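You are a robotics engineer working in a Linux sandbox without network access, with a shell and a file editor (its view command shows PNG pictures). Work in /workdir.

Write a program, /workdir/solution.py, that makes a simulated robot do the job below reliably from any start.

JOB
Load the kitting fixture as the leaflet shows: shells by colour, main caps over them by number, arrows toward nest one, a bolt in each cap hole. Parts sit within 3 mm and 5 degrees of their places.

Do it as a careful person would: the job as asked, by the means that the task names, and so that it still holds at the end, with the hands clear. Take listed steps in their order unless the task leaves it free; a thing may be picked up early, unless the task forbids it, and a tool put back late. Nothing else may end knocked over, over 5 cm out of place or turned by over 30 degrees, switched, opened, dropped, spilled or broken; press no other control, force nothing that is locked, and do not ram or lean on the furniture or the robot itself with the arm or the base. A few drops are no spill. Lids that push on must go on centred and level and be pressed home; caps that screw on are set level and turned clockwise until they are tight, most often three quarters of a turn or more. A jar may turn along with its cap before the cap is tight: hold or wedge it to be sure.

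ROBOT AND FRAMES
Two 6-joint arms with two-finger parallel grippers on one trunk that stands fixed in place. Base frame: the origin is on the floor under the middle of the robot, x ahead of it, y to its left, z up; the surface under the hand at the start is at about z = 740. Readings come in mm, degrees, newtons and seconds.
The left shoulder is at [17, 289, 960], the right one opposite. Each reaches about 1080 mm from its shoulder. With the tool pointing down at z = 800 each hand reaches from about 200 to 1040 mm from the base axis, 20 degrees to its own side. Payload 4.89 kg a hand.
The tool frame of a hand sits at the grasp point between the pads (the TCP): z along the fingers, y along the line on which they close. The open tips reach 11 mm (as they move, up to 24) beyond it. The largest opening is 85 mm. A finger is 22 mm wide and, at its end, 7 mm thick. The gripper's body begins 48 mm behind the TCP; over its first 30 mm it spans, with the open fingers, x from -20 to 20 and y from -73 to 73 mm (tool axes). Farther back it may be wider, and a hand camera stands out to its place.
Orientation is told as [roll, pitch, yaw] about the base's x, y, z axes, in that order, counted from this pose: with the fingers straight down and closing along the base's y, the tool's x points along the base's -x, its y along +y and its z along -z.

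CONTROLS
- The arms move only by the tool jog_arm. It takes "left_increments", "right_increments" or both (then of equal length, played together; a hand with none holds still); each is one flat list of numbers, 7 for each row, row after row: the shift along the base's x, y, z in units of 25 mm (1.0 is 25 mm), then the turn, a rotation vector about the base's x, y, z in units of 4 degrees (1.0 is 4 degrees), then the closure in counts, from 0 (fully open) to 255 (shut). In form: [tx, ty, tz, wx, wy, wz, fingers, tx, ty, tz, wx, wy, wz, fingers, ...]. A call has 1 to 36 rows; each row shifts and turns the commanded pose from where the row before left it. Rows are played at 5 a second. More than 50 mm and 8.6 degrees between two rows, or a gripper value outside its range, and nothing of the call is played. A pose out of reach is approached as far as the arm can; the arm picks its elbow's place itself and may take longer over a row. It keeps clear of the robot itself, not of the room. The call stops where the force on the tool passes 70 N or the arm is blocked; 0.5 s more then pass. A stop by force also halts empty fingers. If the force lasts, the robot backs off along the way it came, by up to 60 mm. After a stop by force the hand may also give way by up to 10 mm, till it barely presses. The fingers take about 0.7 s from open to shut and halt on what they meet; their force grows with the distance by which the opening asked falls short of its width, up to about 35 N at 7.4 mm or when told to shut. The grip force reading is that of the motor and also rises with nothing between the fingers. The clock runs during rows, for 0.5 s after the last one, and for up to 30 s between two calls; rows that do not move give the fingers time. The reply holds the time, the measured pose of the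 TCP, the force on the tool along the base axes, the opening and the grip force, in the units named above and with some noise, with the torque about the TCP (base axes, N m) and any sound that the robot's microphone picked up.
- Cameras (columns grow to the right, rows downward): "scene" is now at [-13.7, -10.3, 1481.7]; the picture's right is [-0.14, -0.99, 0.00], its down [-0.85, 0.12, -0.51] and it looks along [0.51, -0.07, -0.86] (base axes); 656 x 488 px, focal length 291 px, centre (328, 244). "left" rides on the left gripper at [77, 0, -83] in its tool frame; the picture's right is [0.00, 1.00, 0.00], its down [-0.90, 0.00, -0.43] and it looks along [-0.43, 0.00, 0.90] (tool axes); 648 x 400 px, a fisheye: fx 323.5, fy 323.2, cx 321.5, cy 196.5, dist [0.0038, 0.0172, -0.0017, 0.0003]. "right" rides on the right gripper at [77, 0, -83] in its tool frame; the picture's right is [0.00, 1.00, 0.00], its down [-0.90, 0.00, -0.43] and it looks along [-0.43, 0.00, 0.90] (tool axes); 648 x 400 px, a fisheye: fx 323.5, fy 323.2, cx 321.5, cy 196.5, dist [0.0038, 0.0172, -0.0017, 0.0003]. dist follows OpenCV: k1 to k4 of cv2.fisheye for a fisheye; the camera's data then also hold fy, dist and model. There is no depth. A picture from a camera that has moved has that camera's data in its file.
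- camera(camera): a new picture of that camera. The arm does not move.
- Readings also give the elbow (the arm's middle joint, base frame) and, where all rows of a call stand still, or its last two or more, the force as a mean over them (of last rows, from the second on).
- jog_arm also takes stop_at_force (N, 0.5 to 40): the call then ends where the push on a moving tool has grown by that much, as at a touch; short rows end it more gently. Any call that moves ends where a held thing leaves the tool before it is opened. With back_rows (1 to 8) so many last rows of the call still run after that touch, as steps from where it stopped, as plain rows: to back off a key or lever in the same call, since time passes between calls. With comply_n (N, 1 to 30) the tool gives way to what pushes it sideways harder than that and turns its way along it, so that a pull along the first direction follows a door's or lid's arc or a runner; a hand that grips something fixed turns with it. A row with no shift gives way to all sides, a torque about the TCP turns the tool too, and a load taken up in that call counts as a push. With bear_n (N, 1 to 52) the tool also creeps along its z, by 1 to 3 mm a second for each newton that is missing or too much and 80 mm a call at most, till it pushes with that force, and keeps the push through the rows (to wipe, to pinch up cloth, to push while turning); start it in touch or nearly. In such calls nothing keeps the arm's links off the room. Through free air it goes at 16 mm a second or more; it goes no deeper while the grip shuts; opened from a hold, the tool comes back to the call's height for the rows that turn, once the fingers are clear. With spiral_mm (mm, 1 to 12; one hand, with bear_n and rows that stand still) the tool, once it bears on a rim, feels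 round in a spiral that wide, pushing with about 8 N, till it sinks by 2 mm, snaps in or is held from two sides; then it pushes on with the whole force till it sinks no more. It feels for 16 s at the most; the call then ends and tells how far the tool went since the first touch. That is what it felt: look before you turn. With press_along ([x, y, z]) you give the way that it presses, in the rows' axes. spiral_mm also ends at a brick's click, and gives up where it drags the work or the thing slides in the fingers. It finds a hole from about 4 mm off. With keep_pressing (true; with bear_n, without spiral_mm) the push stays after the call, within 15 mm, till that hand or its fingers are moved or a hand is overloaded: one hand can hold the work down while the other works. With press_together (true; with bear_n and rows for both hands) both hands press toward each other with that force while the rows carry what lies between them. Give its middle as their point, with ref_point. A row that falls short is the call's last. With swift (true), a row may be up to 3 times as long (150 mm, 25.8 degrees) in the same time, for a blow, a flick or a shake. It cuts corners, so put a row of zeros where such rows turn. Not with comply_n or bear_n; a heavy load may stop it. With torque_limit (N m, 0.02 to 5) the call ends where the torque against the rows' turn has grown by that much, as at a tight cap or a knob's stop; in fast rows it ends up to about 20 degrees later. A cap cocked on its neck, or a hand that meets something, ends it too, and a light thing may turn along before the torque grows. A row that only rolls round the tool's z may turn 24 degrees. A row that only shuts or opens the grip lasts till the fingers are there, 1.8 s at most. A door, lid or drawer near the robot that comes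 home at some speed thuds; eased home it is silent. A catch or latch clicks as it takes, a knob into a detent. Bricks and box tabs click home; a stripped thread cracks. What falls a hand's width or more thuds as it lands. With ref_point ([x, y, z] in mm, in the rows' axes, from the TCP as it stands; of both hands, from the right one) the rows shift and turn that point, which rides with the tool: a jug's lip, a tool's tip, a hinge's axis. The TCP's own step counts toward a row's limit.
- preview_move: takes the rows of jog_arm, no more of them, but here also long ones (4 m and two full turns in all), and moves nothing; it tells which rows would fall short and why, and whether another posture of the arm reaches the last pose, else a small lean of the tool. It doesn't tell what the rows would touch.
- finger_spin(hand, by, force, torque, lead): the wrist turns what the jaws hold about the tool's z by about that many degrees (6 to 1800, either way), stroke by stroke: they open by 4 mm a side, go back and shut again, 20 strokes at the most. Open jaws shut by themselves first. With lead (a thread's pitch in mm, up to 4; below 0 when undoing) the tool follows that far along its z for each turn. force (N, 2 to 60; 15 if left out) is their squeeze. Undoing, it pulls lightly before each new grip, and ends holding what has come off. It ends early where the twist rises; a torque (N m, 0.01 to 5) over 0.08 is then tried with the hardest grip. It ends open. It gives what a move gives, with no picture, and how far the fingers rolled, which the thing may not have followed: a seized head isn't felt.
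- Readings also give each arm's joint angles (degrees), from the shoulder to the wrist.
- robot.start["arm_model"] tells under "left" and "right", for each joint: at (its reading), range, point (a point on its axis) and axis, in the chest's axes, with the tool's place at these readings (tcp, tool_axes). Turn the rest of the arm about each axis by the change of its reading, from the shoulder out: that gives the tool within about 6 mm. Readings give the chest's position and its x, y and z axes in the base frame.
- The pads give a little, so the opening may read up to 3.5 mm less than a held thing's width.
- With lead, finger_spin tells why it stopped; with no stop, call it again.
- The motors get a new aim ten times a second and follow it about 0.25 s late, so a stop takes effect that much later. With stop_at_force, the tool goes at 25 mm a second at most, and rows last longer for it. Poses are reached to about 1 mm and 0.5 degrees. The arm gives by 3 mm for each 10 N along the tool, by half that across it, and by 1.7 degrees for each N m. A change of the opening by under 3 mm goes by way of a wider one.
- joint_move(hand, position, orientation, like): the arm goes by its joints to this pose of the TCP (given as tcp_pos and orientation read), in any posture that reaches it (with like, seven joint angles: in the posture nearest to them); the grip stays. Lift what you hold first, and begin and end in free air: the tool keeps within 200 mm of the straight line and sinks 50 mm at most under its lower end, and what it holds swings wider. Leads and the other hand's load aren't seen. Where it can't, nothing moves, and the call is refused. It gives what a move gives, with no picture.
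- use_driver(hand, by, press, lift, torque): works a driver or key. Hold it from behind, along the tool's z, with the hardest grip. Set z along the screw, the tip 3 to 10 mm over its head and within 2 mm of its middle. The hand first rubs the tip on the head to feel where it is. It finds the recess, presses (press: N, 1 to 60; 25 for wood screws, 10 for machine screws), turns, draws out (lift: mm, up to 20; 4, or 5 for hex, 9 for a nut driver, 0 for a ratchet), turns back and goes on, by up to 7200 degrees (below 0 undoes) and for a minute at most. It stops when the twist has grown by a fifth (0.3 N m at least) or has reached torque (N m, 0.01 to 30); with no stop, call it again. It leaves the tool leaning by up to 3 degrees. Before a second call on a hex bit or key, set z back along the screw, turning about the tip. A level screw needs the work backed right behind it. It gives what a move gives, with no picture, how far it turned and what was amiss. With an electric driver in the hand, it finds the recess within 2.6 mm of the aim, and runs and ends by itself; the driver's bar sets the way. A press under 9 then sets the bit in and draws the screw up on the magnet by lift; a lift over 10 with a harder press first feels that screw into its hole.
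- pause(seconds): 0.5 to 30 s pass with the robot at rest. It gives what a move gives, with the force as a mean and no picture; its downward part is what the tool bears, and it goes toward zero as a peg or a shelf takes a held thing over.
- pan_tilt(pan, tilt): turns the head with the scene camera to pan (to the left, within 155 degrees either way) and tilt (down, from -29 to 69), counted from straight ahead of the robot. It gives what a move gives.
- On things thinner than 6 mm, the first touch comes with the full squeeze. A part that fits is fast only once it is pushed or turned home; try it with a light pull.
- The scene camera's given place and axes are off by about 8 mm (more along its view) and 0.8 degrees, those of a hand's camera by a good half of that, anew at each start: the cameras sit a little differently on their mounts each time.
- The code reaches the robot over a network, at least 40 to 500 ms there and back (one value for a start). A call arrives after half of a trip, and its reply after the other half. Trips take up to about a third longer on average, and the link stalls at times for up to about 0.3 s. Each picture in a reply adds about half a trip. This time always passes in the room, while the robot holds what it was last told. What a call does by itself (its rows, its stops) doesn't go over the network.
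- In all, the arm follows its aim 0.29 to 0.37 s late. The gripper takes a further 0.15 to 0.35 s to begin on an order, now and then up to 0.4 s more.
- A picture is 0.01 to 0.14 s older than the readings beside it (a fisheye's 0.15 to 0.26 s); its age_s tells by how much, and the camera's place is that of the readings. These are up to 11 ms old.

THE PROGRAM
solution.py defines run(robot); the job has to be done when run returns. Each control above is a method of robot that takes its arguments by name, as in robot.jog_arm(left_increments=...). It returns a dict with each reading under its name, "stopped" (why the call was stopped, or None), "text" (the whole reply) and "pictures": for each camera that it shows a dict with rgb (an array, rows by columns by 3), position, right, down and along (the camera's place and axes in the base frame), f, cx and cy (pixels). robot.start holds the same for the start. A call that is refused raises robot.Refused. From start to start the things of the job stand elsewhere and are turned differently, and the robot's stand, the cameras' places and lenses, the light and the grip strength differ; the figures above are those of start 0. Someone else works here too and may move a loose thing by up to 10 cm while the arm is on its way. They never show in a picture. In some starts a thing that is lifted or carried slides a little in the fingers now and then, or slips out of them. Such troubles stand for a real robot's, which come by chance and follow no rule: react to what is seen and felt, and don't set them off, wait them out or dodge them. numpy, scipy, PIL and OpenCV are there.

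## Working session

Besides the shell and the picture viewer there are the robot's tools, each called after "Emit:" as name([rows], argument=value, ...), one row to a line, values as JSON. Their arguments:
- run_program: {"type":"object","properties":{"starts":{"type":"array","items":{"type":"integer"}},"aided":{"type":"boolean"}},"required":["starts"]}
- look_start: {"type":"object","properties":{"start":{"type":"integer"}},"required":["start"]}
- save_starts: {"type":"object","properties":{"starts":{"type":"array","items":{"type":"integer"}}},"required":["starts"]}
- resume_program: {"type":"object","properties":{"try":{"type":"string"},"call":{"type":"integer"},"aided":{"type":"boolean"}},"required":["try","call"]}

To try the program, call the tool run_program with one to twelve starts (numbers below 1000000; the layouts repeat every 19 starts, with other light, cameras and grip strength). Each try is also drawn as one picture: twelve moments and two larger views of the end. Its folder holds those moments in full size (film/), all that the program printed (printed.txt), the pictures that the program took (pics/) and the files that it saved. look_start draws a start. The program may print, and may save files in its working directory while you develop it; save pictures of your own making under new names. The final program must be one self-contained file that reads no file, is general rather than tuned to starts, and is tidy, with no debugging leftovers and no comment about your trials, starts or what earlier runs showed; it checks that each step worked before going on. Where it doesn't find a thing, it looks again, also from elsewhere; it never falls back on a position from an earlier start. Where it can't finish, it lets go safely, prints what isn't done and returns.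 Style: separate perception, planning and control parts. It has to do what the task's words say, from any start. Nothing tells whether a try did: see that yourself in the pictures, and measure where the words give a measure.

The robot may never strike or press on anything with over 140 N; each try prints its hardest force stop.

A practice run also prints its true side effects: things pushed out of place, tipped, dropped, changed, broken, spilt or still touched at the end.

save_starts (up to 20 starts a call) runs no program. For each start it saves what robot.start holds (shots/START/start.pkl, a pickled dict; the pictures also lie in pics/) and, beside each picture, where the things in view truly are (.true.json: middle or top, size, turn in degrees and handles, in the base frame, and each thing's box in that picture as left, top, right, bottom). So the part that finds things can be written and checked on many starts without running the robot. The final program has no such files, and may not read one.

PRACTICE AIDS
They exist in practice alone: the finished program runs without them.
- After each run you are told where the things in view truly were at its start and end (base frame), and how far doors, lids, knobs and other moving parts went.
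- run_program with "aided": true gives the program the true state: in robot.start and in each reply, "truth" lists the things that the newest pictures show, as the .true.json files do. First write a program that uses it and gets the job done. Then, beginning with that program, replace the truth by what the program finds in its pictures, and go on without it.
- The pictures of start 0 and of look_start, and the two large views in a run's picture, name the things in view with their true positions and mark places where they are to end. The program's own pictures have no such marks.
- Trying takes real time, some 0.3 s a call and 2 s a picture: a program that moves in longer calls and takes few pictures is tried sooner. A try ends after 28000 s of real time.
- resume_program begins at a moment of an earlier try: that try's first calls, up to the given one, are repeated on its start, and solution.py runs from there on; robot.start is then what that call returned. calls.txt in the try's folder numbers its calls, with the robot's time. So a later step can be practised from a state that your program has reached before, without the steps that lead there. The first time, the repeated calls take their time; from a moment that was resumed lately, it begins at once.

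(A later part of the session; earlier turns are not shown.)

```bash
    def closure(self):
        return (FULLY_OPEN - self.opening) * 3

    def increments(self, rows):
        return {f"{self.side}_increments": [float(value) for row in rows for value in row]}

    def play(self, rows, **options):
        """Play rows; True if they ended at the touch that was asked for."""
        for at in range(0, len(rows), 36):
            reply = self.rig.readings = self.rig.robot.jog_arm(**self.increments(rows[at:at + 36]), **options)
            stopped = reply["stopped"] or ""
            if self.held_width and ("left the tool" in stopped or self.gap < max(self.held_width - 7, 3)):
                self.held_width = None
                raise Slipped("it slipped out of the fingers")
            if stopped and options:
                return True
            if stopped or any("out of reach" in key for key in reply):
                raise Setback(f"the {self.side} arm stopped: {stopped or 'out of reach'}")
        return False

    def rest(self, count):
        return [[0] * 6 + [self.closure]] * count

    def follow(self, poses, step=45, **options):
        """Move along poses, waiting at sharp corners so that they are not cut."""
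        rows = []
        for row in rows_for(self.tool, in_steps(self.tool, poses, step), self.closure):
            last, this = np.array((rows or [row])[-1][:3]), np.array(row[:3])
            if min(np.linalg.norm(last), np.linalg.norm(this)) > 0.1 and angle_to(unit(last), unit(this)) > 65:
                rows += self.rest(1)
            rows.append(row)
        return self.play(rows + self.rest(2), **options)

    def can_follow(self, poses):
        """Ask the robot whether it could go along poses."""
        for step in (60, 100, 160, 400):
            chosen = np.flatnonzero(np.diff(np.cumsum([max(distance, 2.5 * angle) for distance, angle in map(
                apart, [self.tool, *poses], poses)]) // step, append=np.inf))
            if len(chosen) <= 36:
                break
        try:
            reply = self.rig.robot.preview_move(**self.increments(rows_for(self.tool, [poses[i] for i in chosen], self.closure)))
        except self.rig.robot.Refused:
            return False
        return "fall short" not in reply["text"]

    def settle_at(self, pose, tolerance=0.5):
        """Go to a pose nearby and correct until the hand is there."""
        for _ in range(4):
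            error = self.tool[:3, 3] - pose[:3, 3]
            if np.linalg.norm(error * (1, 1, 0.3)) < tolerance and apart(self.tool, pose)[1] < tolerance:
                break
            self.follow([pose], 25)

    def feel_to(self, pose, force):
        """Go slowly to a pose, or until something is touched; how far short the hand ends."""
        self.follow([pose], 5, stop_at_force=force)
        return np.linalg.norm(self.tool[:3, 3] - pose[:3, 3])

    def feel_for_hole(self, direction):
        self.play(self.rest(2), bear_n=6, spiral_mm=4, press_along=[float(value) for value in direction])

    def set_fingers(self, opening):
        self.opening, self.held_width = opening, None
        self.play(self.rest(5))

    def close_on(self, width):
        """Shut the fingers; True if they hold something of about this width."""
        self.set_fingers(0)
        self.held_width = width if max(width - 6, 3) < self.gap < width + 6 else None
        return self.held_width is not None


E
cat > src/p6_job.py <<'E'
# ======================================================================================
# The job
# ======================================================================================

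# Views as (azimuth, slant, distance).
CALIBRATION_VIEWS = [(0, 25, 240), (0, 5, 170), (-75, 30, 210), (-130, 15, 210), (70, 30, 210), (20, 48, 200)]
WIDE_VIEWS = [(0, 15, 340), (-80, 30, 320), (80, 30, 320)]
CLOSE_VIEWS = [(0, 25, 200), (-100, 30, 200), (100, 30, 200), (180, 20, 200)]


def middle_of(part, pose=None):
    return apply(part.pose if pose is None else pose, part.shape.middle)


class Job:
    ATTEMPTS = 14

    def __init__(self, robot):
        self.rig, self.world = Rig(robot), World()
        self.planner = Planner(self.world, [hand.arm for hand in self.rig.hands.values()])
        self.hand = self.rig.hands["left"]
        self.attempts = {}
        self.in_hand = self.held = None

    # ---- getting about

    def path_to(self, hand, pose, opening=FULLY_OPEN):
        return self.planner.path(hand.arm, hand.tool, pose, (int(hand.opening), int(opening)))

    def park(self, hand):
        if apart(hand.tool, hand.arm.parked)[0] > 10:
            path = self.path_to(hand, hand.arm.parked)
            hand.follow(path or [shifted(hand.tool, 100 * Z), hand.arm.parked])

    def use(self, arm):
        """Work with this arm from now on; the other one gets out of its way."""
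        if arm is not self.hand.arm:
            self.park(self.hand)
            self.hand = self.rig.hands[arm.side]

    def travel(self, pose, opening=FULLY_OPEN):
        """Take the empty hand to a pose; False if the arm cannot."""
        path = self.path_to(self.hand, pose, opening)
        if path is None or not self.hand.can_follow(path):
            return False
        self.hand.opening = opening
        self.hand.follow(path)
        return True

    def look(self):
        """A picture from the working hand. Parts that are plainly not where they were count as lost."""
        view = self.rig.picture(self.hand.side)
        held = [(self.in_hand.shape, self.hand.tool @ self.held, ANY)] if self.in_hand else []
        prepare([view], self.world, more=held)
        for part in self.world.parts:
            if part.pose is not None and np.linalg.norm(middle_of(part) - view.pose[:3, 3]) < 380:
                seen = Sighting([view], part.shape, part.pose)
                if seen.area > 500 and seen.suits < 0.35:
                    part.lose()
        return view

    def look_at(self, target, wishes, enough=None, arms=None):
        """Pictures of a point from the wished sides, as far as the hands can get there."""
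        views = []
        for arm in arms or sorted(self.planner.arms, key=lambda arm: arm is not self.hand.arm):
            for wish in wishes:
                pose = self.planner.viewpoint(arm, np.asarray(target, float), *wish)
                if pose is not None and len(views) < (enough or len(wishes)):
                    self.use(arm)
                    if self.travel(pose):
                        views.append(self.look())
            if len(views) >= min(2, enough or len(wishes)):
                break
        return views

    # ---- learning the station

    def clear_the_view(self):
        for hand in self.rig.hands.values():
            high = max(hand.tool[2, 3], 1060)
            over_park = frame((*hand.arm.parked[:2, 3], high), FINGERS_DOWN)
            hand.follow([shifted(hand.tool, (high - hand.tool[2, 3]) * Z), over_park, hand.arm.parked])

    def locate_station(self):
        pan, tilt = self.rig.readings["head pan, tilt"]
        for aside, up in ((0, 0), (0, 10), (20, 0), (-20, 0)):
            if aside or up:
                self.rig.turn_head(pan + aside, tilt - up)
            view = self.rig.picture("scene")
            if find_station(view, self.world):
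                self.world.set_bench(find_bench([view], self.world))
                return view
        raise GiveUp("the fixture, the bolt rack and the leaflet were not all found")

    def calibrate_cameras(self):
        """Look at the fixture's patches from many sides with each hand."""
        world, views = self.world, []
        for again in range(2):
            for arm in self.planner.arms[::-1]:
                target = apply(world.fixture, (-75, arm.sign * (90 - 60 * again), PLATE_TOP))
                views += self.look_at(target, CALIBRATION_VIEWS, arms=[arm])
            pose, share = calibrate(views, world)
            balance_on_labels(views, pose)
            world.fixed["fixture"] = (world.fixed["fixture"][0], pose, None)
            prepare(views, world)
            world.colours = read_colours(views, pose)
            if share > 0.75 and None not in world.colours:
                world.fixed["fixture"] = (fixture_shape(world.colours), pose, None)
                world.digits = read_digits(views, pose)
                return
        raise GiveUp("the fixture's patches could not be made out")

    def survey(self, azimuth=0):
        """Pictures from high up that together show the work area."""
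        views, distance = [], 400
        places = [(60, 470), (-140, 420), (-150, 130), (40, 0), (-150, -130), (-60, -380)]
        for x, y in places if self.hand.side == "left" else places[::-1]:
            arms = sorted(self.planner.arms, key=lambda arm: -arm.sign * (y + 1))
            views += self.look_at(apply(self.world.fixture, (x, y, 0)), [(azimuth, 20, distance)], arms=arms)
        return views

    def find_parts(self, scene):
        world, views = self.world, self.survey()
        for name in ("rack", "leaflet"):
            refine_fixed(views, world, name)
        world.set_bench(find_bench([scene, *views], world))
        cap, bolt = cap_shape(), bolt_shape()
        world.parts = [Part(SHELL, shell_shape(colour), colour) for colour in world.colours]
        world.parts += [Part(CAP, cap) for _ in NEST_Y] + [Part(BOLT, bolt) for _ in RACK_HOLES]
        for part, hole in zip(world.of_kind(BOLT), world.rack_holes()):
            part.pose = settled(part, hole)
        for azimuth in (70, -70, None):
            for part in world.parts:
                if part.pose is None:
                    seen = find_upright(views, world, part)
                    part.pose = seen.pose if seen else None
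            if azimuth is None or all(part.pose is not None for part in world.parts):
                break
            views = self.survey(azimuth)
        for part in world.parts:
            if part.pose is None:
                part.lose(world.fixture[:3, 3])
                self.find(part)

    def number_caps(self):
        """Read each cap from close by, again from other sides until the numbers are clear."""
        caps = self.world.of_kind(CAP)
        scores, views, unclear = np.zeros((5, 5)), [[] for _ in caps], range(5)
        for first in range(3):
            for i in unclear:
                if caps[i].pose is None:
                    self.find(caps[i])
                wishes = [(azimuth, 15, 170) for azimuth in np.roll((0, -90, 90), first)]
                views[i] = views[i][-1:] + self.look_at(middle_of(caps[i]), wishes, enough=1)
                if self.confirm(caps[i], views[i], (4, 4, 0.5, 0.5, 0.5, 5)):
                    caps[i].pose, scores[i] = read_cap(views[i], self.world, caps[i].pose)
            numbers = linear_sum_assignment(-scores)[1]
            unclear = [i for i in range(5) if scores[i].argmax() != numbers[i] or scores[i].max() < 0.6]
            if not unclear:
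                break
        if len(unclear) > 1:
            raise GiveUp("the caps' numbers could not be read")
        for cap, number in zip(caps, numbers):
            cap.label = int(number) + 1

    # ---- keeping track of the parts

    def confirm(self, part, views, spread):
        """Update a part's pose from pictures; if it is not about where it was, it is lost."""
        if part.pose is not None and views:
            seen = track(views, self.world, part, part.pose, spread)
            if seen.is_good:
                part.pose = settled(part, seen.pose)
                return True
            part.lose()
        return False

    def find(self, part):
        """Search for a lost part: first round where it was, then all over the bench."""
        centre = np.array([*part.last_seen[:2], BENCH_Z + 25])
        searches = [(lambda: self.look_at(centre, WIDE_VIEWS), 260), (lambda: self.look_at(centre, CLOSE_VIEWS), 150),
                    (self.survey, 2000), (lambda: self.survey(70) + self.survey(-70), 2000)]
        for pictures, within in searches:
            seen = find_fallen(pictures(), self.world, part, centre, within)
            if seen:
                near = middle_of(part, seen.pose)
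                views = self.look_at(near, CLOSE_VIEWS, enough=3)
                seen = find_fallen(views, self.world, part, near, 60)
            if seen:
                part.pose = settled(part, seen.pose)
                self.check_number(part, views)
                return
        raise GiveUp(f"the {part} was not found")

    def check_number(self, part, views):
        """Turn a cap's pose by its arrow, and trade numbers with another cap if its labels clearly say so."""
        if part.kind is CAP:
            part.pose, scores = read_cap(views, self.world, part.pose)
            number = int(scores.argmax()) + 1
            if part.label and scores.max() > max(0.75, scores[part.label - 1] + 0.15):
                other = next(cap for cap in self.world.of_kind(CAP) if cap.label == number)
                other.label, part.label = part.label, number

    # ---- picking up

    def choose_transfer(self, part):
        """The cheapest way to take a part to its seat, or a step nearer, that the arm can follow."""
        tools = {side: hand.tool for side, hand in self.rig.hands.items()}
        for options in self.planner.transfers(part, tools, self.hand.arm):
            refused = []
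            for plan, release in islice(options, 400):
                place = release.tool(inverse(plan.grasp))
                if len(refused) < 8 and not any(arm is plan.arm and max(*apart(pick, plan.pick), *apart(end, place)) < 12
                                                for arm, pick, end in refused):
                    self.use(plan.arm)
                    there = self.path_to(self.hand, self.over(part, plan, 45), plan.opening)
                    onward = self.planner.path(plan.arm, plan.pick, shifted(place, 70 * Z), (int(plan.width),))
                    if there and onward and self.hand.can_follow([*there, plan.pick]) \
                            and self.hand.can_follow([*there, *onward, place]):
                        return plan
                    refused.append((plan.arm, plan.pick, place))
        return None

    @staticmethod
    def over(part, plan, room):
        """The pose on the way down to a pick at which the finger tips are `room` over the part."""
        closing = plan.pick[:3, 1]
        depth = apply(part.pose, part.shape.corners)[:, 2].max() - apply(plan.pick, hand_points(plan.opening))[:, 2].min()
        return shifted(plan.pick, unit(Z - closing[2] * closing) * (min(depth, 70) + room))

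    def pick_up(self, part):
        """Go over a part, see exactly where it is, and close the fingers on it."""
        plan = self.choose_transfer(part)
        if plan is None:
            raise Setback("no way to grip it was found")
        hand = self.hand
        if not self.travel(self.over(part, plan, 45), plan.opening):
            raise Setback("the arm cannot get over it")
        view = self.look()
        if not self.confirm(part, [view], (3, 3, 0.7, 2, 2, 5)):
            raise Setback("it is not where it was")
        before = part.pose
        self.check_number(part, [view])
        if apart(before, part.pose)[1] > 90:
            raise Setback("its arrow points the other way")
        plan.pick = min((part.pose @ frame(axes=turn(spin * Z)) @ plan.grasp for spin in (0, *range(-180, 180, 2)[:180 * (part.kind is BOLT)])),
                        key=lambda pick: apart(pick, plan.pick)[1])
        plan.grasp = inverse(part.pose) @ plan.pick
        hand.settle_at(self.over(part, plan, 6), 1)
        if hand.feel_to(plan.pick, 10) > 4:
            part.lose()
            raise Setback("the fingers met something on the way down")
        if not self.confirm(part, [self.look()], (2, 2, 0.7, 1, 1, 3)):
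            raise Setback("it is no longer between the fingers")
        error = inverse(hand.tool) @ part.pose @ plan.grasp
        if np.linalg.norm(error[:3, 3]) > 5:
            raise Setback("it has moved")
        if not hand.close_on(plan.width):
            part.lose()
            raise Setback("the fingers did not get hold of it")
        self.held = nudge(np.r_[error[:3, 3] * (1, 0, 1), turn_of(error[:3, :3]) * Y]) @ inverse(plan.grasp)
        self.in_hand = part
        part.lose()

    # ---- putting down

    def check_hold(self, part):
        """See how the part sits in the fingers now."""
        view = self.look()
        seen = find_in_hand(view, self.world, part, self.hand.tool, self.held)
        if seen.is_good:
            self.held = inverse(self.hand.tool) @ seen.pose
        return view

    def choose_release(self, part):
        """Where to put the held part, and the path to a pose just over that."""
        hand = self.hand
        load = apply(self.held, part.shape.solid[::4])
        room = (14 if part.kind is CAP else 9) + 60 * any(p.pose is None for p in self.world.parts if p is not part)
        for options in self.planner.releases_of_held(part, hand.arm, hand.tool, self.held, hand.held_width):
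            for release in islice(options, 0, 24, 2):
                path = self.planner.path(hand.arm, hand.tool, release.tool(self.held, release.entry), (int(hand.gap),), load, room)
                if path and hand.can_follow([*path, release.tool(self.held)]):
                    return release, path[:-1]
        raise Setback("no place to put it down can be reached")

    def carry(self, part):
        """Carry the part to just over its place, checking the hold before the last stretch and at the end."""
        release, path = self.choose_release(part)
        far = [i for i, pose in enumerate(path) if np.linalg.norm(pose[:2, 3] - path[-1][:2, 3]) > 150]
        self.hand.follow(path[:max(far, default=0) + 1], 25)
        self.check_hold(part)
        for _ in range(3):
            release, path = self.choose_release(part)
            self.hand.follow(path, 25)
            view = self.check_hold(part)
            distance, angle = apart(self.hand.tool @ self.held, shifted(release.seat, (
                0, 0, (self.hand.tool @ self.held)[2, 3] - release.seat[2, 3])))
            if distance < 8 and angle < 6:
                break
        return release, view

    def put_down(self, part):
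        """Lower the held part until it is home, let go, and see where it is."""
        hand = self.hand
        for attempt in range(4):
            release, view = self.carry(part)
            hand.settle_at(release.tool(self.held, release.entry))
            short = hand.feel_to(release.tool(self.held, -1), 6)
            if short > 3.5 and attempt and release.entry > 10:
                hand.feel_for_hole(-Z)
                short = hand.feel_to(release.tool(self.held, -1), 6)
            if short <= 3.5 + (20 - min(release.fall, 20)) * (part.kind is BOLT):
                break
        else:
            raise Setback("it does not go into its place")
        hand.set_fingers(release.opening)
        self.in_hand, part.pose = None, release.seat
        self.back_off()
        if not self.confirm(part, [self.look()], (2, 2, 2, 3, 3, 3)) or max(apart(settled(part, release.seat), part.pose)) > 4:
            part.lose(middle_of(part, release.seat))

    def back_off(self):
        self.hand.follow([shifted(self.hand.tool, 70 * Z)], 25)

    def let_go_safely(self):
        """Lower what the hand still holds where it is until it touches, and open."""
        if self.hand.held_width:
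            pose = self.hand.tool @ self.held
            fall = self.world.terrain().clearance(pose, self.in_hand.shape.corners, 0)
            self.hand.feel_to(shifted(self.hand.tool, -(fall + 3) * Z), 6)
            self.hand.set_fingers(min(self.hand.gap + 15, FULLY_OPEN))

    def recover(self):
        """After a setback, end with an empty hand that is clear of everything."""
        for step in (self.let_go_safely, self.note_drop, self.back_off):
            try:
                step()
            except Setback:
                continue

    def note_drop(self):
        if self.in_hand:
            self.in_hand.lose(middle_of(self.in_hand, self.hand.tool @ self.held))
            self.in_hand = None
        elif self.hand.opening == 0:
            self.hand.set_fingers(min(self.hand.gap + 15, FULLY_OPEN))

    # ---- the order of the work

    def next_part(self):
        """A lost part, else the next in the leaflet's order; of one kind, those that lie about come first."""
        world = self.world
        lost = [part for part in world.parts if part.pose is None]
        if lost:
            return lost[0]
        for kind in (SHELL, CAP, BOLT):
            waiting = [part for part in world.of_kind(kind) if not world.is_seated(part)]
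            if waiting:
                return min(waiting, key=lambda part: (part not in self.attempts, -part.label if kind is CAP else 0))
        return None

    def all_in_place(self):
        """A last look at each nest."""
        for index in range(len(NEST_Y)):
            nest = self.world.nest(index)
            views = self.look_at(apply(nest, 55 * Z), [(azimuth, 30, 210) for azimuth in (40, -40, 0)], enough=1)
            for part in self.world.parts:
                if part.kind is not SHELL and part.pose is not None and abs((inverse(nest) @ part.pose)[1, 3]) < 30:
                    self.confirm(part, views, (1, 1, 1, 1.5, 1.5, 1.5))
        return self.next_part() is None

    def load(self):
        for _ in range(3):
            while (part := self.next_part()) is not None:
                self.attempts[part] = self.attempts.get(part, 0) + 1
                if self.attempts[part] > self.ATTEMPTS:
                    raise GiveUp(f"the {part} could not be put in place")
                try:
                    if part.pose is None:
                        self.find(part)
                    else:
                        self.pick_up(part)
                        self.put_down(part)
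                except Setback as setback:
                    print(f"{part}: {setback}")
                    self.recover()
            if self.all_in_place():
                return

    def report(self):
        undone = [str(part) for part in self.world.parts if (part.kind is CAP and not part.label) or not self.world.is_seated(part)]
        if undone or not self.world.parts:
            print("Not in place:", ", ".join(undone) or "any part")
        else:
            print("The fixture is loaded.")

    def run(self):
        try:
            self.clear_the_view()
            scene = self.locate_station()
            self.calibrate_cameras()
            self.find_parts(scene)
            self.number_caps()
            self.load()
        except (GiveUp, Setback) as reason:
            print(f"Stopped: {reason}")
            self.recover()
        self.park(self.hand)
        self.report()


def run(robot):
    Job(robot).run()
E
python - <<'E'
import sys; sys.path.insert(0,'dev'); from sub import *
sub('src/p3_recognition.py',('def find_fallen(views, world, part, within):','def find_fallen(views, world, part, near, within):'),('within a distance of where it was last seen','within a distance of a point'),('middles - part.last_seen','middles - near'),
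('''    if part.kind is BOLT:
        holes =''','''    if part.kind is BOLT and views:
        holes ='''),('world.vacant(world.holes() + world.rack_holes(), part)\n        found += [Sighting(views, shape, hole) for hole in holes]','world.vacant(world.holes() + world.rack_holes(), part)\n        found += [Sighting(views, shape, hole) for hole in holes if np.linalg.norm((hole[:3, 3] - near)[:2]) < within]'))
sub('src/p1_models.py',('''        caps = sorted((cap for cap in self.of_kind(CAP) if self.is_seated(cap)), key=lambda cap: cap.label)''','''        caps = sorted((cap for cap in self.of_kind(CAP) if self.is_seated(cap)), key=lambda cap: cap.label)'''),
('''        return [self.nest(part.label - 1)] if part.kind is CAP else self.holes()''','''        if part.kind is CAP:
            return [self.nest(part.label - 1)] if part.label else []
        return self.holes()'''))
sub('src/p6_job.py',('if (part.kind is CAP and not part.label) or not self.world.is_seated(part)','if not self.world.is_seated(part)'))
E
cat > dev/harness.py <<'E'
# ---- development harness: logs everything to log.txt and rec.pkl
import pickle as _pk, time as _tm, traceback as _tb
np.set_printoptions(precision=1,suppress=True,linewidth=200)
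_G=globals(); _LOG=[None]; _REC=[None]; _JOB=[None]; _VID=[0]; _TRUTH=[None]; _DEPTH=[0]
def _log(*a):
    j=_JOB[0]; _LOG[0].write('%6.1f '%(j.rig.readings['clock'] if j else 0)+' '.join(str(x) for x in a)+'\n'); _LOG[0].flush()
def _rec(*x): _pk.dump(x,_REC[0]); _REC[0].flush()
def _p6(T): return np.r_[T[:3,3],turn_of(T[:3,:3])]
def _tl(T): return np.r_[T[:3,3],lean_of(T),heading(-T[:3,0])]
def _kind(p): return {SHELL:'shell',CAP:'cap',BOLT:'bolt'}[p.kind]
def _state(w): return dict(parts=[(_kind(p),p.label,p.pose) for p in w.parts],fixed={k:v[1] for k,v in w.fixed.items()},colours=w.colours,digits=w.digits,bench=getattr(w,'_b',None),cams={k:(c.mount,c.white) for k,c in _JOB[0].rig.cameras.items()})
def _err(part,T):
    tr=_TRUTH[0]
    if not tr: return ''
    m=apply(T,part.shape.middle); c=[t for t in tr if _kind(part) in t['name']]
    if not c: return ''
    t=min(c,key=lambda t:np.linalg.norm(m-t['centre'])); d=m-t['centre']
    return 'TRUE d=%s yaw=%s tilt=%s'%(d,t['yaw'],t['tilt']) if np.linalg.norm(d)<25 else ''
class _Robot:
    def __init__(s,r): s.r=r; s.start=r.start; s.Refused=r.Refused; s.n=0
    def __getattr__(s,name):
        def f(**k):
            x=getattr(s.r,name)(**k); s.n+=1
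            if name=='camera': _TRUTH[0]=x.get('truth'); s.pic=x['pictures'][k['camera']]
            if x.get('stopped') or x.get('heard') or any('out of reach' in q for q in x):
                h=_JOB[0].hand.side; _log('   !call',s.n,name,x.get('stopped'),x.get('heard'),[q for q in x if 'out of' in q],x.get(h+'_tcp_pos'),'F',x.get(h+'_wrist_force'),'gap',x.get(h+'_finger_gap'))
            if name=='preview_move' and 'fall short' in x['text']: _log('   preview:',x['text'][:230].replace('\n',' '))
            if 'spiral_mm' in k: _log('   spiral:',x['text'][:300].replace('\n',' '))
            return x
        return f
def _wrap(owner,name,after):
    f=owner[name] if isinstance(owner,dict) else getattr(owner,name)
    def g(*a,**k):
        t=_tm.process_time(); r=f(*a,**k); after(r,_tm.process_time()-t,*a,**k); return r
    if isinstance(owner,dict): owner[name]=g
    else: setattr(owner,name,g)
def _pic(v,t,rig,name):
    v.id=_VID[0]; _VID[0]+=1; p=dict(rig.robot.pic); p['rgb']=cv2.imencode('.png',np.asarray(p['rgb']))[1].tobytes()
    j=_JOB[0]
    _rec('view',v.id,name,p,[(h.gap,h.tool) for h in rig.hands.values()],_TRUTH[0],_state(j.world),rig.robot.n,(j.world.parts.index(j.in_hand),j.held) if j.in_hand else None)
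_wrap(Rig,'picture',_pic)
_wrap(World,'set_bench',lambda r,t,w,c:setattr(w,'_b',c))
def _sg(s): return 'None' if s is None else '%s suits %.2f adds %.2f area %d'%(_p6(s.pose),s.suits,s.adds,s.area)
def _seen(name):
    def after(r,t,views,world,part,*a):
        vs=views if isinstance(views,list) else [views]; x=''
        if name=='find_in_hand': x='slide %s'%_p6(inverse(a[0])@r.pose@inverse(a[1]))
        if name=='track': x='d %s'%np.r_[apply(r.pose,part.shape.middle)-apply(a[0],part.shape.middle),turn_of(r.pose[:3,:3]@a[0][:3,:3].T)]
        _log('  ',name,part,[v.id for v in vs],_sg(r),x,_err(part,r.pose) if r else '','%.1fs'%t)
        _rec('call',name,[v.id for v in vs],_state(world),world.parts.index(part),a,r and r.pose,r and (r.suits,r.adds,r.area))
    _wrap(_G,name,after)
for _n in ('track','find_in_hand','find_upright','find_fallen'): _seen(_n)
_wrap(_G,'calibrate',lambda r,t,v,w:_log('calibrate',len(v),_p6(r[0]),'share %.2f'%r[1],[c.mount.round(2).tolist() for c in _JOB[0].rig.cameras.values()],'%.1fs'%t))
_wrap(_G,'refine_fixed',lambda r,t,v,w,n:_log('fixed',n,_p6(inverse(w.fixture)@w.fixed[n][1])))
_wrap(_G,'find_bench',lambda r,t,v,w:_log('bench',(r[[0,2]]-w.fixture[:2,3]).ravel()))
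_wrap(_G,'read_cap',lambda r,t,v,w,p:_log('   read_cap',[x.id for x in v],'flip' if apart(p,r[0])[1]>90 else '',r[1].round(2).tolist()))
_wrap(Job,'choose_transfer',lambda r,t,j,p:_log('transfer',p,'call',j.rig.robot.n,r and (r.arm.side,str(_tl(r.pick)),int(r.width),int(r.opening)),'%.1fs'%t))
_wrap(Job,'choose_release',lambda r,t,j,p:_log('   release',_p6(inverse(j.world.fixture)@r[0].seat),'tool',_tl(r[0].tool(j.held)),'fall %.1f'%r[0].fall,'n',len(r[1]),'%.1fs'%t))
_wrap(Hand,'feel_to',lambda r,t,h,p,f:_log('   feel',h.tool[:3,3]-p[:3,3],'F',h.rig.readings[h.side+'_wrist_force']))
_wrap(Hand,'settle_at',lambda r,t,h,p,*a:_log('   settle',h.tool[:3,3]-p[:3,3]))
_wrap(Hand,'close_on',lambda r,t,h,w:_log('   close',w,h.gap,h.rig.readings[h.side+'_grasp_force'],'call',h.rig.robot.n))
_lose=Part.lose
def _l(s,near=None):
    c=_tb.extract_stack()[-2].name; _lose(s,near)
    if c!='pick_up' or _JOB[0].in_hand is not s: _log('   LOST',s,'in',c,s.last_seen)
Part.lose=_l
_print=print
def print(*a): _log('PRINT',*a); _print(*a)
def _begin(robot):
    _LOG[0]=open('log.txt','w'); _REC[0]=open('rec.pkl','wb'); _JOB[0]=Job(_Robot(robot)); return _JOB[0]
def _end(j):
    _rec('end',_state(j.world)); _print('clock',j.rig.readings['clock'],'calls',j.rig.robot.n,'pics',_VID[0],'cpu',round(_tm.process_time()))
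def run(robot):
    j=_begin(robot)
    try: j.run()
    except Exception: _log(_tb.format_exc()); _print(_tb.format_exc()[-700:])
    _end(j)
E
python dev/build.py dev/harness.py && cat > dev/g7.py <<'E'
import sys,time,pickle,json; sys.path.insert(0,'dev')
from sol import *; import vis
np.set_printoptions(precision=1,suppress=True,linewidth=170)
s=pickle.load(open('shots/0/start.pkl','rb'))
v=View(s['pictures']['scene'],Camera(),[]); w=World(); print(find_station(v,w)); w.set_bench(find_bench([v],w))
w.colours=[BLUE,RED,GREEN,RED,YELLOW]
arms=[Arm(h,s) for h in ('left','right')]; P=Planner(w,arms); tools={a.side:a.parked for a in arms}
for a in arms: print(a.posture(frame(s[a.side+'_tcp_pos'],FINGERS_DOWN)),s[a.side+'_joint angles'])
w.parts=[Part(SHELL,shell_shape(c),c) for c in w.colours]+[Part(CAP,cap_shape(),i+1) for i in range(5)]+[Part(BOLT,bolt_shape()) for _ in range(10)]
for p in w.parts[:10]:
    t=time.time(); r=find_upright([v],w,p); p.pose=r and r.pose; print(p,r and (r.pose[:3,3],r.suits,r.adds),time.time()-t)
for p,h in zip(w.parts[10:],w.rack_holes()): p.pose=settled(p,h)
for k in (SHELL,CAP,BOLT): t=time.time(); print(len(grasps_of(k).tools),time.time()-t)
for p in w.parts:
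    if p.pose is None: continue
    t=time.time()
    for i,o in enumerate(P.transfers(p,tools,arms[p.kind is BOLT])):
        x=next(o,None)
        if x: break
    if not x: print(p,'none'); continue
    pl,r=x; held=inverse(pl.grasp); T=r.tool(held); t1=time.time()-t
    p.pose=None
    path=P.path(pl.arm,pl.pick,r.tool(held,r.entry),(int(pl.width),),apply(held,p.shape.solid[::4]),9)
    print(p,i,pl.arm.side,pl.pick[:3,3],lean_of(pl.pick).round(),heading(-pl.pick[:3,0]).round(),pl.width,pl.opening,'->',T[:3,3],lean_of(T).round(),heading(-T[:3,0]).round(),r.fall,r.opening,round(t1,2),round(time.time()-t,2),path and len(in_steps(pl.pick,path,25)))
    p.pose=r.seat
    if p is w.parts[12]: print(np.array([q[:3,3] for q in in_steps(pl.pick,path,25)]).T)
E
python dev/g7.py
```

```text
False
(np.float64(545.4300721906031), np.float64(18.212939700620524)) [18.1, 11.4, 0.0, 96.4, 107.8, 90.0, 18.2]
(np.float64(589.1932926281287), np.float64(9.217640535468794)) [-9.3, 9.8, 0.0, 87.9, 97.7, 90.1, -9.3]
blue shell (array([336.4, 134.9, 740. ]), np.float64(0.9327969124537895), np.float64(0.5838503116799483)) 0.1467151641845703
red shell (array([ 264.3, -119.3,  740. ]), np.float64(0.9221766361707819), np.float64(0.6117757757099862)) 0.15624117851257324
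green shell (array([343.9, -40.9, 740. ]), np.float64(0.9231881033939539), np.float64(0.5750648112817444)) 0.15047383308410645
red shell (array([ 258.8, -176.8,  740. ]), np.float64(0.9175581958341655), np.float64(0.6031509696253401)) 0.159193754196167
yellow shell (array([268.2, -44.5, 740. ]), np.float64(0.9275808136609024), np.float64(0.6095468038405668)) 0.17684507369995117
cap 1 (array([  528.1, -1042.8,   740. ]), np.float64(0.7521174801265628), np.float64(0.4532275713633111)) 0.17170405387878418
cap 2 (array([471.8, 337.9, 740. ]), np.float64(0.6835006045129746), np.float64(0.3285614492896721)) 0.254288911819458
cap 3 (array([ 702.3, -820.6,  740. ]), np.float64(0.684610717601311), np.float64(0.3729182272288178)) 0.18284153938293457
cap 4 (array([  572. , -1167.5,   740. ]), np.float64(0.7338088973318518), np.float64(0.4005567228423845)) 0.18036103248596191
cap 5 None 0.1661820411682129
1152 0.13221120834350586
550 0.1228337287902832
2784 0.07550191879272461
blue shell 0 left [336.4 134.9 776.4] 0.0 35.0 19 39 -> [483.7  93.4 810.4] 0.0 1.0 0.0 39 0.6 0.69 12
red shell 0 left [ 264.3 -119.3  776.4] 0.0 10.0 19 39 -> [484.8   0.4 810.4] 0.0 1.0 0.0 39 0.65 0.72 16
green shell 0 left [343.9 -40.9 776.4] 0.0 -63.0 19 39 -> [486.  -92.6 810.4] 0.0 1.0 0.0 39 0.69 0.76 19
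red shell 0 left [ 258.8 -176.8  776.4] 0.0 -19.0 19 39 -> [ 487.2 -185.6  810.4] 0.0 1.0 0.0 39 0.87 0.94 14
yellow shell 0 left [268.2 -44.5 776.4] 0.0 8.0 19 39 -> [ 488.4 -278.6  810.4] 0.0 1.0 0.0 39 0.59 0.65 20
cap 1 none
cap 2 0 left [471.8 337.9 787.9] 0.0 -1.0 24 44 -> [484.8   0.4 821.9] 0.0 1.0 0.0 44 0.25 0.38 28
cap 3 0 right [ 702.3 -820.6  787.9] 0.0 -156.0 24 44 -> [486.  -92.6 821.9] 0.0 1.0 0.0 44 0.26 0.55 40
cap 4 0 right [  608.5 -1156.4   780.4] 15.0 -163.0 24 44 -> [ 449.  -186.1  814.4] 15.0 1.0 0.0 44 0.16 0.38 56
bolt 0 right [ 315.6 -412.5  842.7] 0.0 -60.0 18 38 -> [527.7   0.9 868.7] 0.0 1.0 0.0 38 0.83 0.97 37
bolt 0 right [ 370.6 -412.6  842.7] 0.0 -30.0 18 38 -> [528.9 -92.  868.7] 0.0 1.0 0.0 38 1.18 1.28 32
bolt 0 right [ 425.6 -412.6  842.7] 0.0 -30.0 18 38 -> [ 530.1 -185.   868.7] 0.0 1.0 0.0 38 0.92 0.99 26
[[ 425.6  425.6  436.4  447.1  454.3  469.3  485.1  500.9  524.5  548.2  571.9  595.6  603.5  605.   605.   605.   605.   605.   605.   605.   605.   591.1  575.9
   553.   530.1  530.1]
 [-412.6 -412.6 -391.5 -370.4 -356.4 -355.  -355.  -355.  -355.  -355.  -355.  -355.  -355.  -332.8 -309.1 -285.4 -269.6 -253.8 -238.  -222.2 -206.4 -201.3 -197.2
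  -191.1 -185.  -185. ]
 [ 864.7  886.8  886.8  886.7  877.4  864.8  852.2  843.7  843.7  843.7  843.7  843.7  843.7  843.7  843.7  843.7  846.4  859.   871.7  884.3  896.9  909.6  922.2
   925.9  926.6  921.9]]
bolt 0 right [ 480.6 -412.7  842.7] 0.0 -30.0 18 38 -> [441.9  -0.1 868.7] 0.0 1.0 0.0 38 0.97 1.11 32
bolt 0 right [ 535.6 -412.8  842.7] 0.0 -30.0 18 38 -> [443.1 -93.1 868.7] 0.0 1.0 0.0 38 1.15 1.27 30
bolt 0 right [ 315.5 -467.5  842.7] 0.0 -30.0 18 38 -> [ 444.3 -186.1  868.7] 0.0 1.0 0.0 38 0.92 1.01 21
bolt 0 right [ 370.5 -467.6  842.7] 0.0 -0.0 18 38 -> [ 370.6 -412.6  842.7] 0.0 -0.0 0.0 38 1.12 1.18 5
bolt 0 right [ 425.5 -467.6  842.7] 0.0 -0.0 18 38 -> [ 425.6 -412.6  842.7] 0.0 -0.0 0.0 38 1.14 1.2 5
bolt 0 right [ 480.5 -467.7  842.7] 0.0 -0.0 18 38 -> [ 480.6 -412.7  842.7] 0.0 -0.0 0.0 38 1.02 1.07 5
bolt 0 right [ 535.5 -467.8  842.7] 0.0 -0.0 18 38 -> [ 535.6 -412.8  842.7] 0.0 -0.0 0.0 38 1.04 1.1 5
```

```bash
cd /workdir && ls -la . src dev && wc -l src/*.py
```

```text
.:
total 140
drwxr-xr-x  9 agent agent   4096 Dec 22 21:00 .
drwxr-xr-x 22 root  root    4096 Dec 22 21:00 ..
drwxr-xr-x  2 agent agent   4096 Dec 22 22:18 dev
drwxr-xr-x  2 agent agent   4096 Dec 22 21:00 pics
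drwxr-xr-x 16 agent agent   4096 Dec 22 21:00 runs
drwxr-xr-x 21 agent agent   4096 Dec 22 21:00 shots
-rw-r--r--  1 agent agent 101132 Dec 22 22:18 solution.py
drwxr-xr-x  2 agent agent   4096 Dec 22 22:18 src
drwxr-xr-x  3 agent agent   4096 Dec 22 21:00 start0
drwxr-xr-x  2 agent agent   4096 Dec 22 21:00 v

dev:
total 216
drwxr-xr-x 2 agent agent  4096 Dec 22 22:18 .
drwxr-xr-x 9 agent agent  4096 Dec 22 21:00 ..
-rw-r--r-- 1 agent agent  1875 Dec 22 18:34 ba.py
-rw-r--r-- 1 agent agent  1793 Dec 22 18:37 base.py
-rw-r--r-- 1 agent agent   301 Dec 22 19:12 build.py
-rw-r--r-- 1 agent agent   666 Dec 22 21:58 cal0.pkl
-rw-r--r-- 1 agent agent  1855 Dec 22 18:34 cam.py
-rw-r--r-- 1 agent agent  1229 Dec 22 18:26 e1.py
-rw-r--r-- 1 agent agent  2023 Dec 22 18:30 e2.py
-rw-r--r-- 1 agent agent  2010 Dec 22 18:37 e3.py
-rw-r--r-- 1 agent agent  3182 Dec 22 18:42 e4.py
-rw-r--r-- 1 agent agent   830 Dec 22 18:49 e5.py
-rw-r--r-- 1 agent agent  3129 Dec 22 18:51 e6.py
-rw-r--r-- 1 agent agent  1355 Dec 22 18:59 e7.py
-rw-r--r-- 1 agent agent  1197 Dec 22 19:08 g1.py
-rw-r--r-- 1 agent agent  1293 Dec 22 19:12 g2.py
-rw-r--r-- 1 agent agent  2488 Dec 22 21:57 g3.py
-rw-r--r-- 1 agent agent  1109 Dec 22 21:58 g4.py
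-rw-r--r-- 1 agent agent  2527 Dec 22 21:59 g5.py
-rw-r--r-- 1 agent agent   717 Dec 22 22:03 g6.py
-rw-r--r-- 1 agent agent  1772 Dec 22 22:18 g7.py
-rw-r--r-- 1 agent agent  5325 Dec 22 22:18 harness.py
-rw-r--r-- 1 agent agent   176 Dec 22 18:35 m0_left.npy
-rw-r--r-- 1 agent agent   693 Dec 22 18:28 mont.py
-rw-r--r-- 1 agent agent 95805 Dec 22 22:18 sol.py
-rw-r--r-- 1 agent agent   341 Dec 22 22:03 sub.py
-rw-r--r-- 1 agent agent  2104 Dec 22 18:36 t1.py
-rw-r--r-- 1 agent agent  1238 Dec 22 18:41 t2.py
-rw-r--r-- 1 agent agent  1531 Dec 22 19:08 t3.py
-rw-r--r-- 1 agent agent  1858 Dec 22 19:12 vis.py

src:
total 112
drwxr-xr-x 2 agent agent  4096 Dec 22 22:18 .
drwxr-xr-x 9 agent agent  4096 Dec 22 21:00 ..
-rw-r--r-- 1 agent agent  3423 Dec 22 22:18 p0_head.py
-rw-r--r-- 1 agent agent 19619 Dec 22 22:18 p1_models.py
-rw-r--r-- 1 agent agent 15585 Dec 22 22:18 p2_perception.py
-rw-r--r-- 1 agent agent 14745 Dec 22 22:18 p3_recognition.py
-rw-r--r-- 1 agent agent 16556 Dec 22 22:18 p4_planning.py
-rw-r--r-- 1 agent agent  6377 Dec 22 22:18 p5_control.py
-rw-r--r-- 1 agent agent 19500 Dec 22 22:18 p6_job.py
  107 src/p0_head.py
  414 src/p1_models.py
  297 src/p2_perception.py
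  288 src/p3_recognition.py
  283 src/p4_planning.py
  150 src/p5_control.py
  414 src/p6_job.py
 1953 total
```

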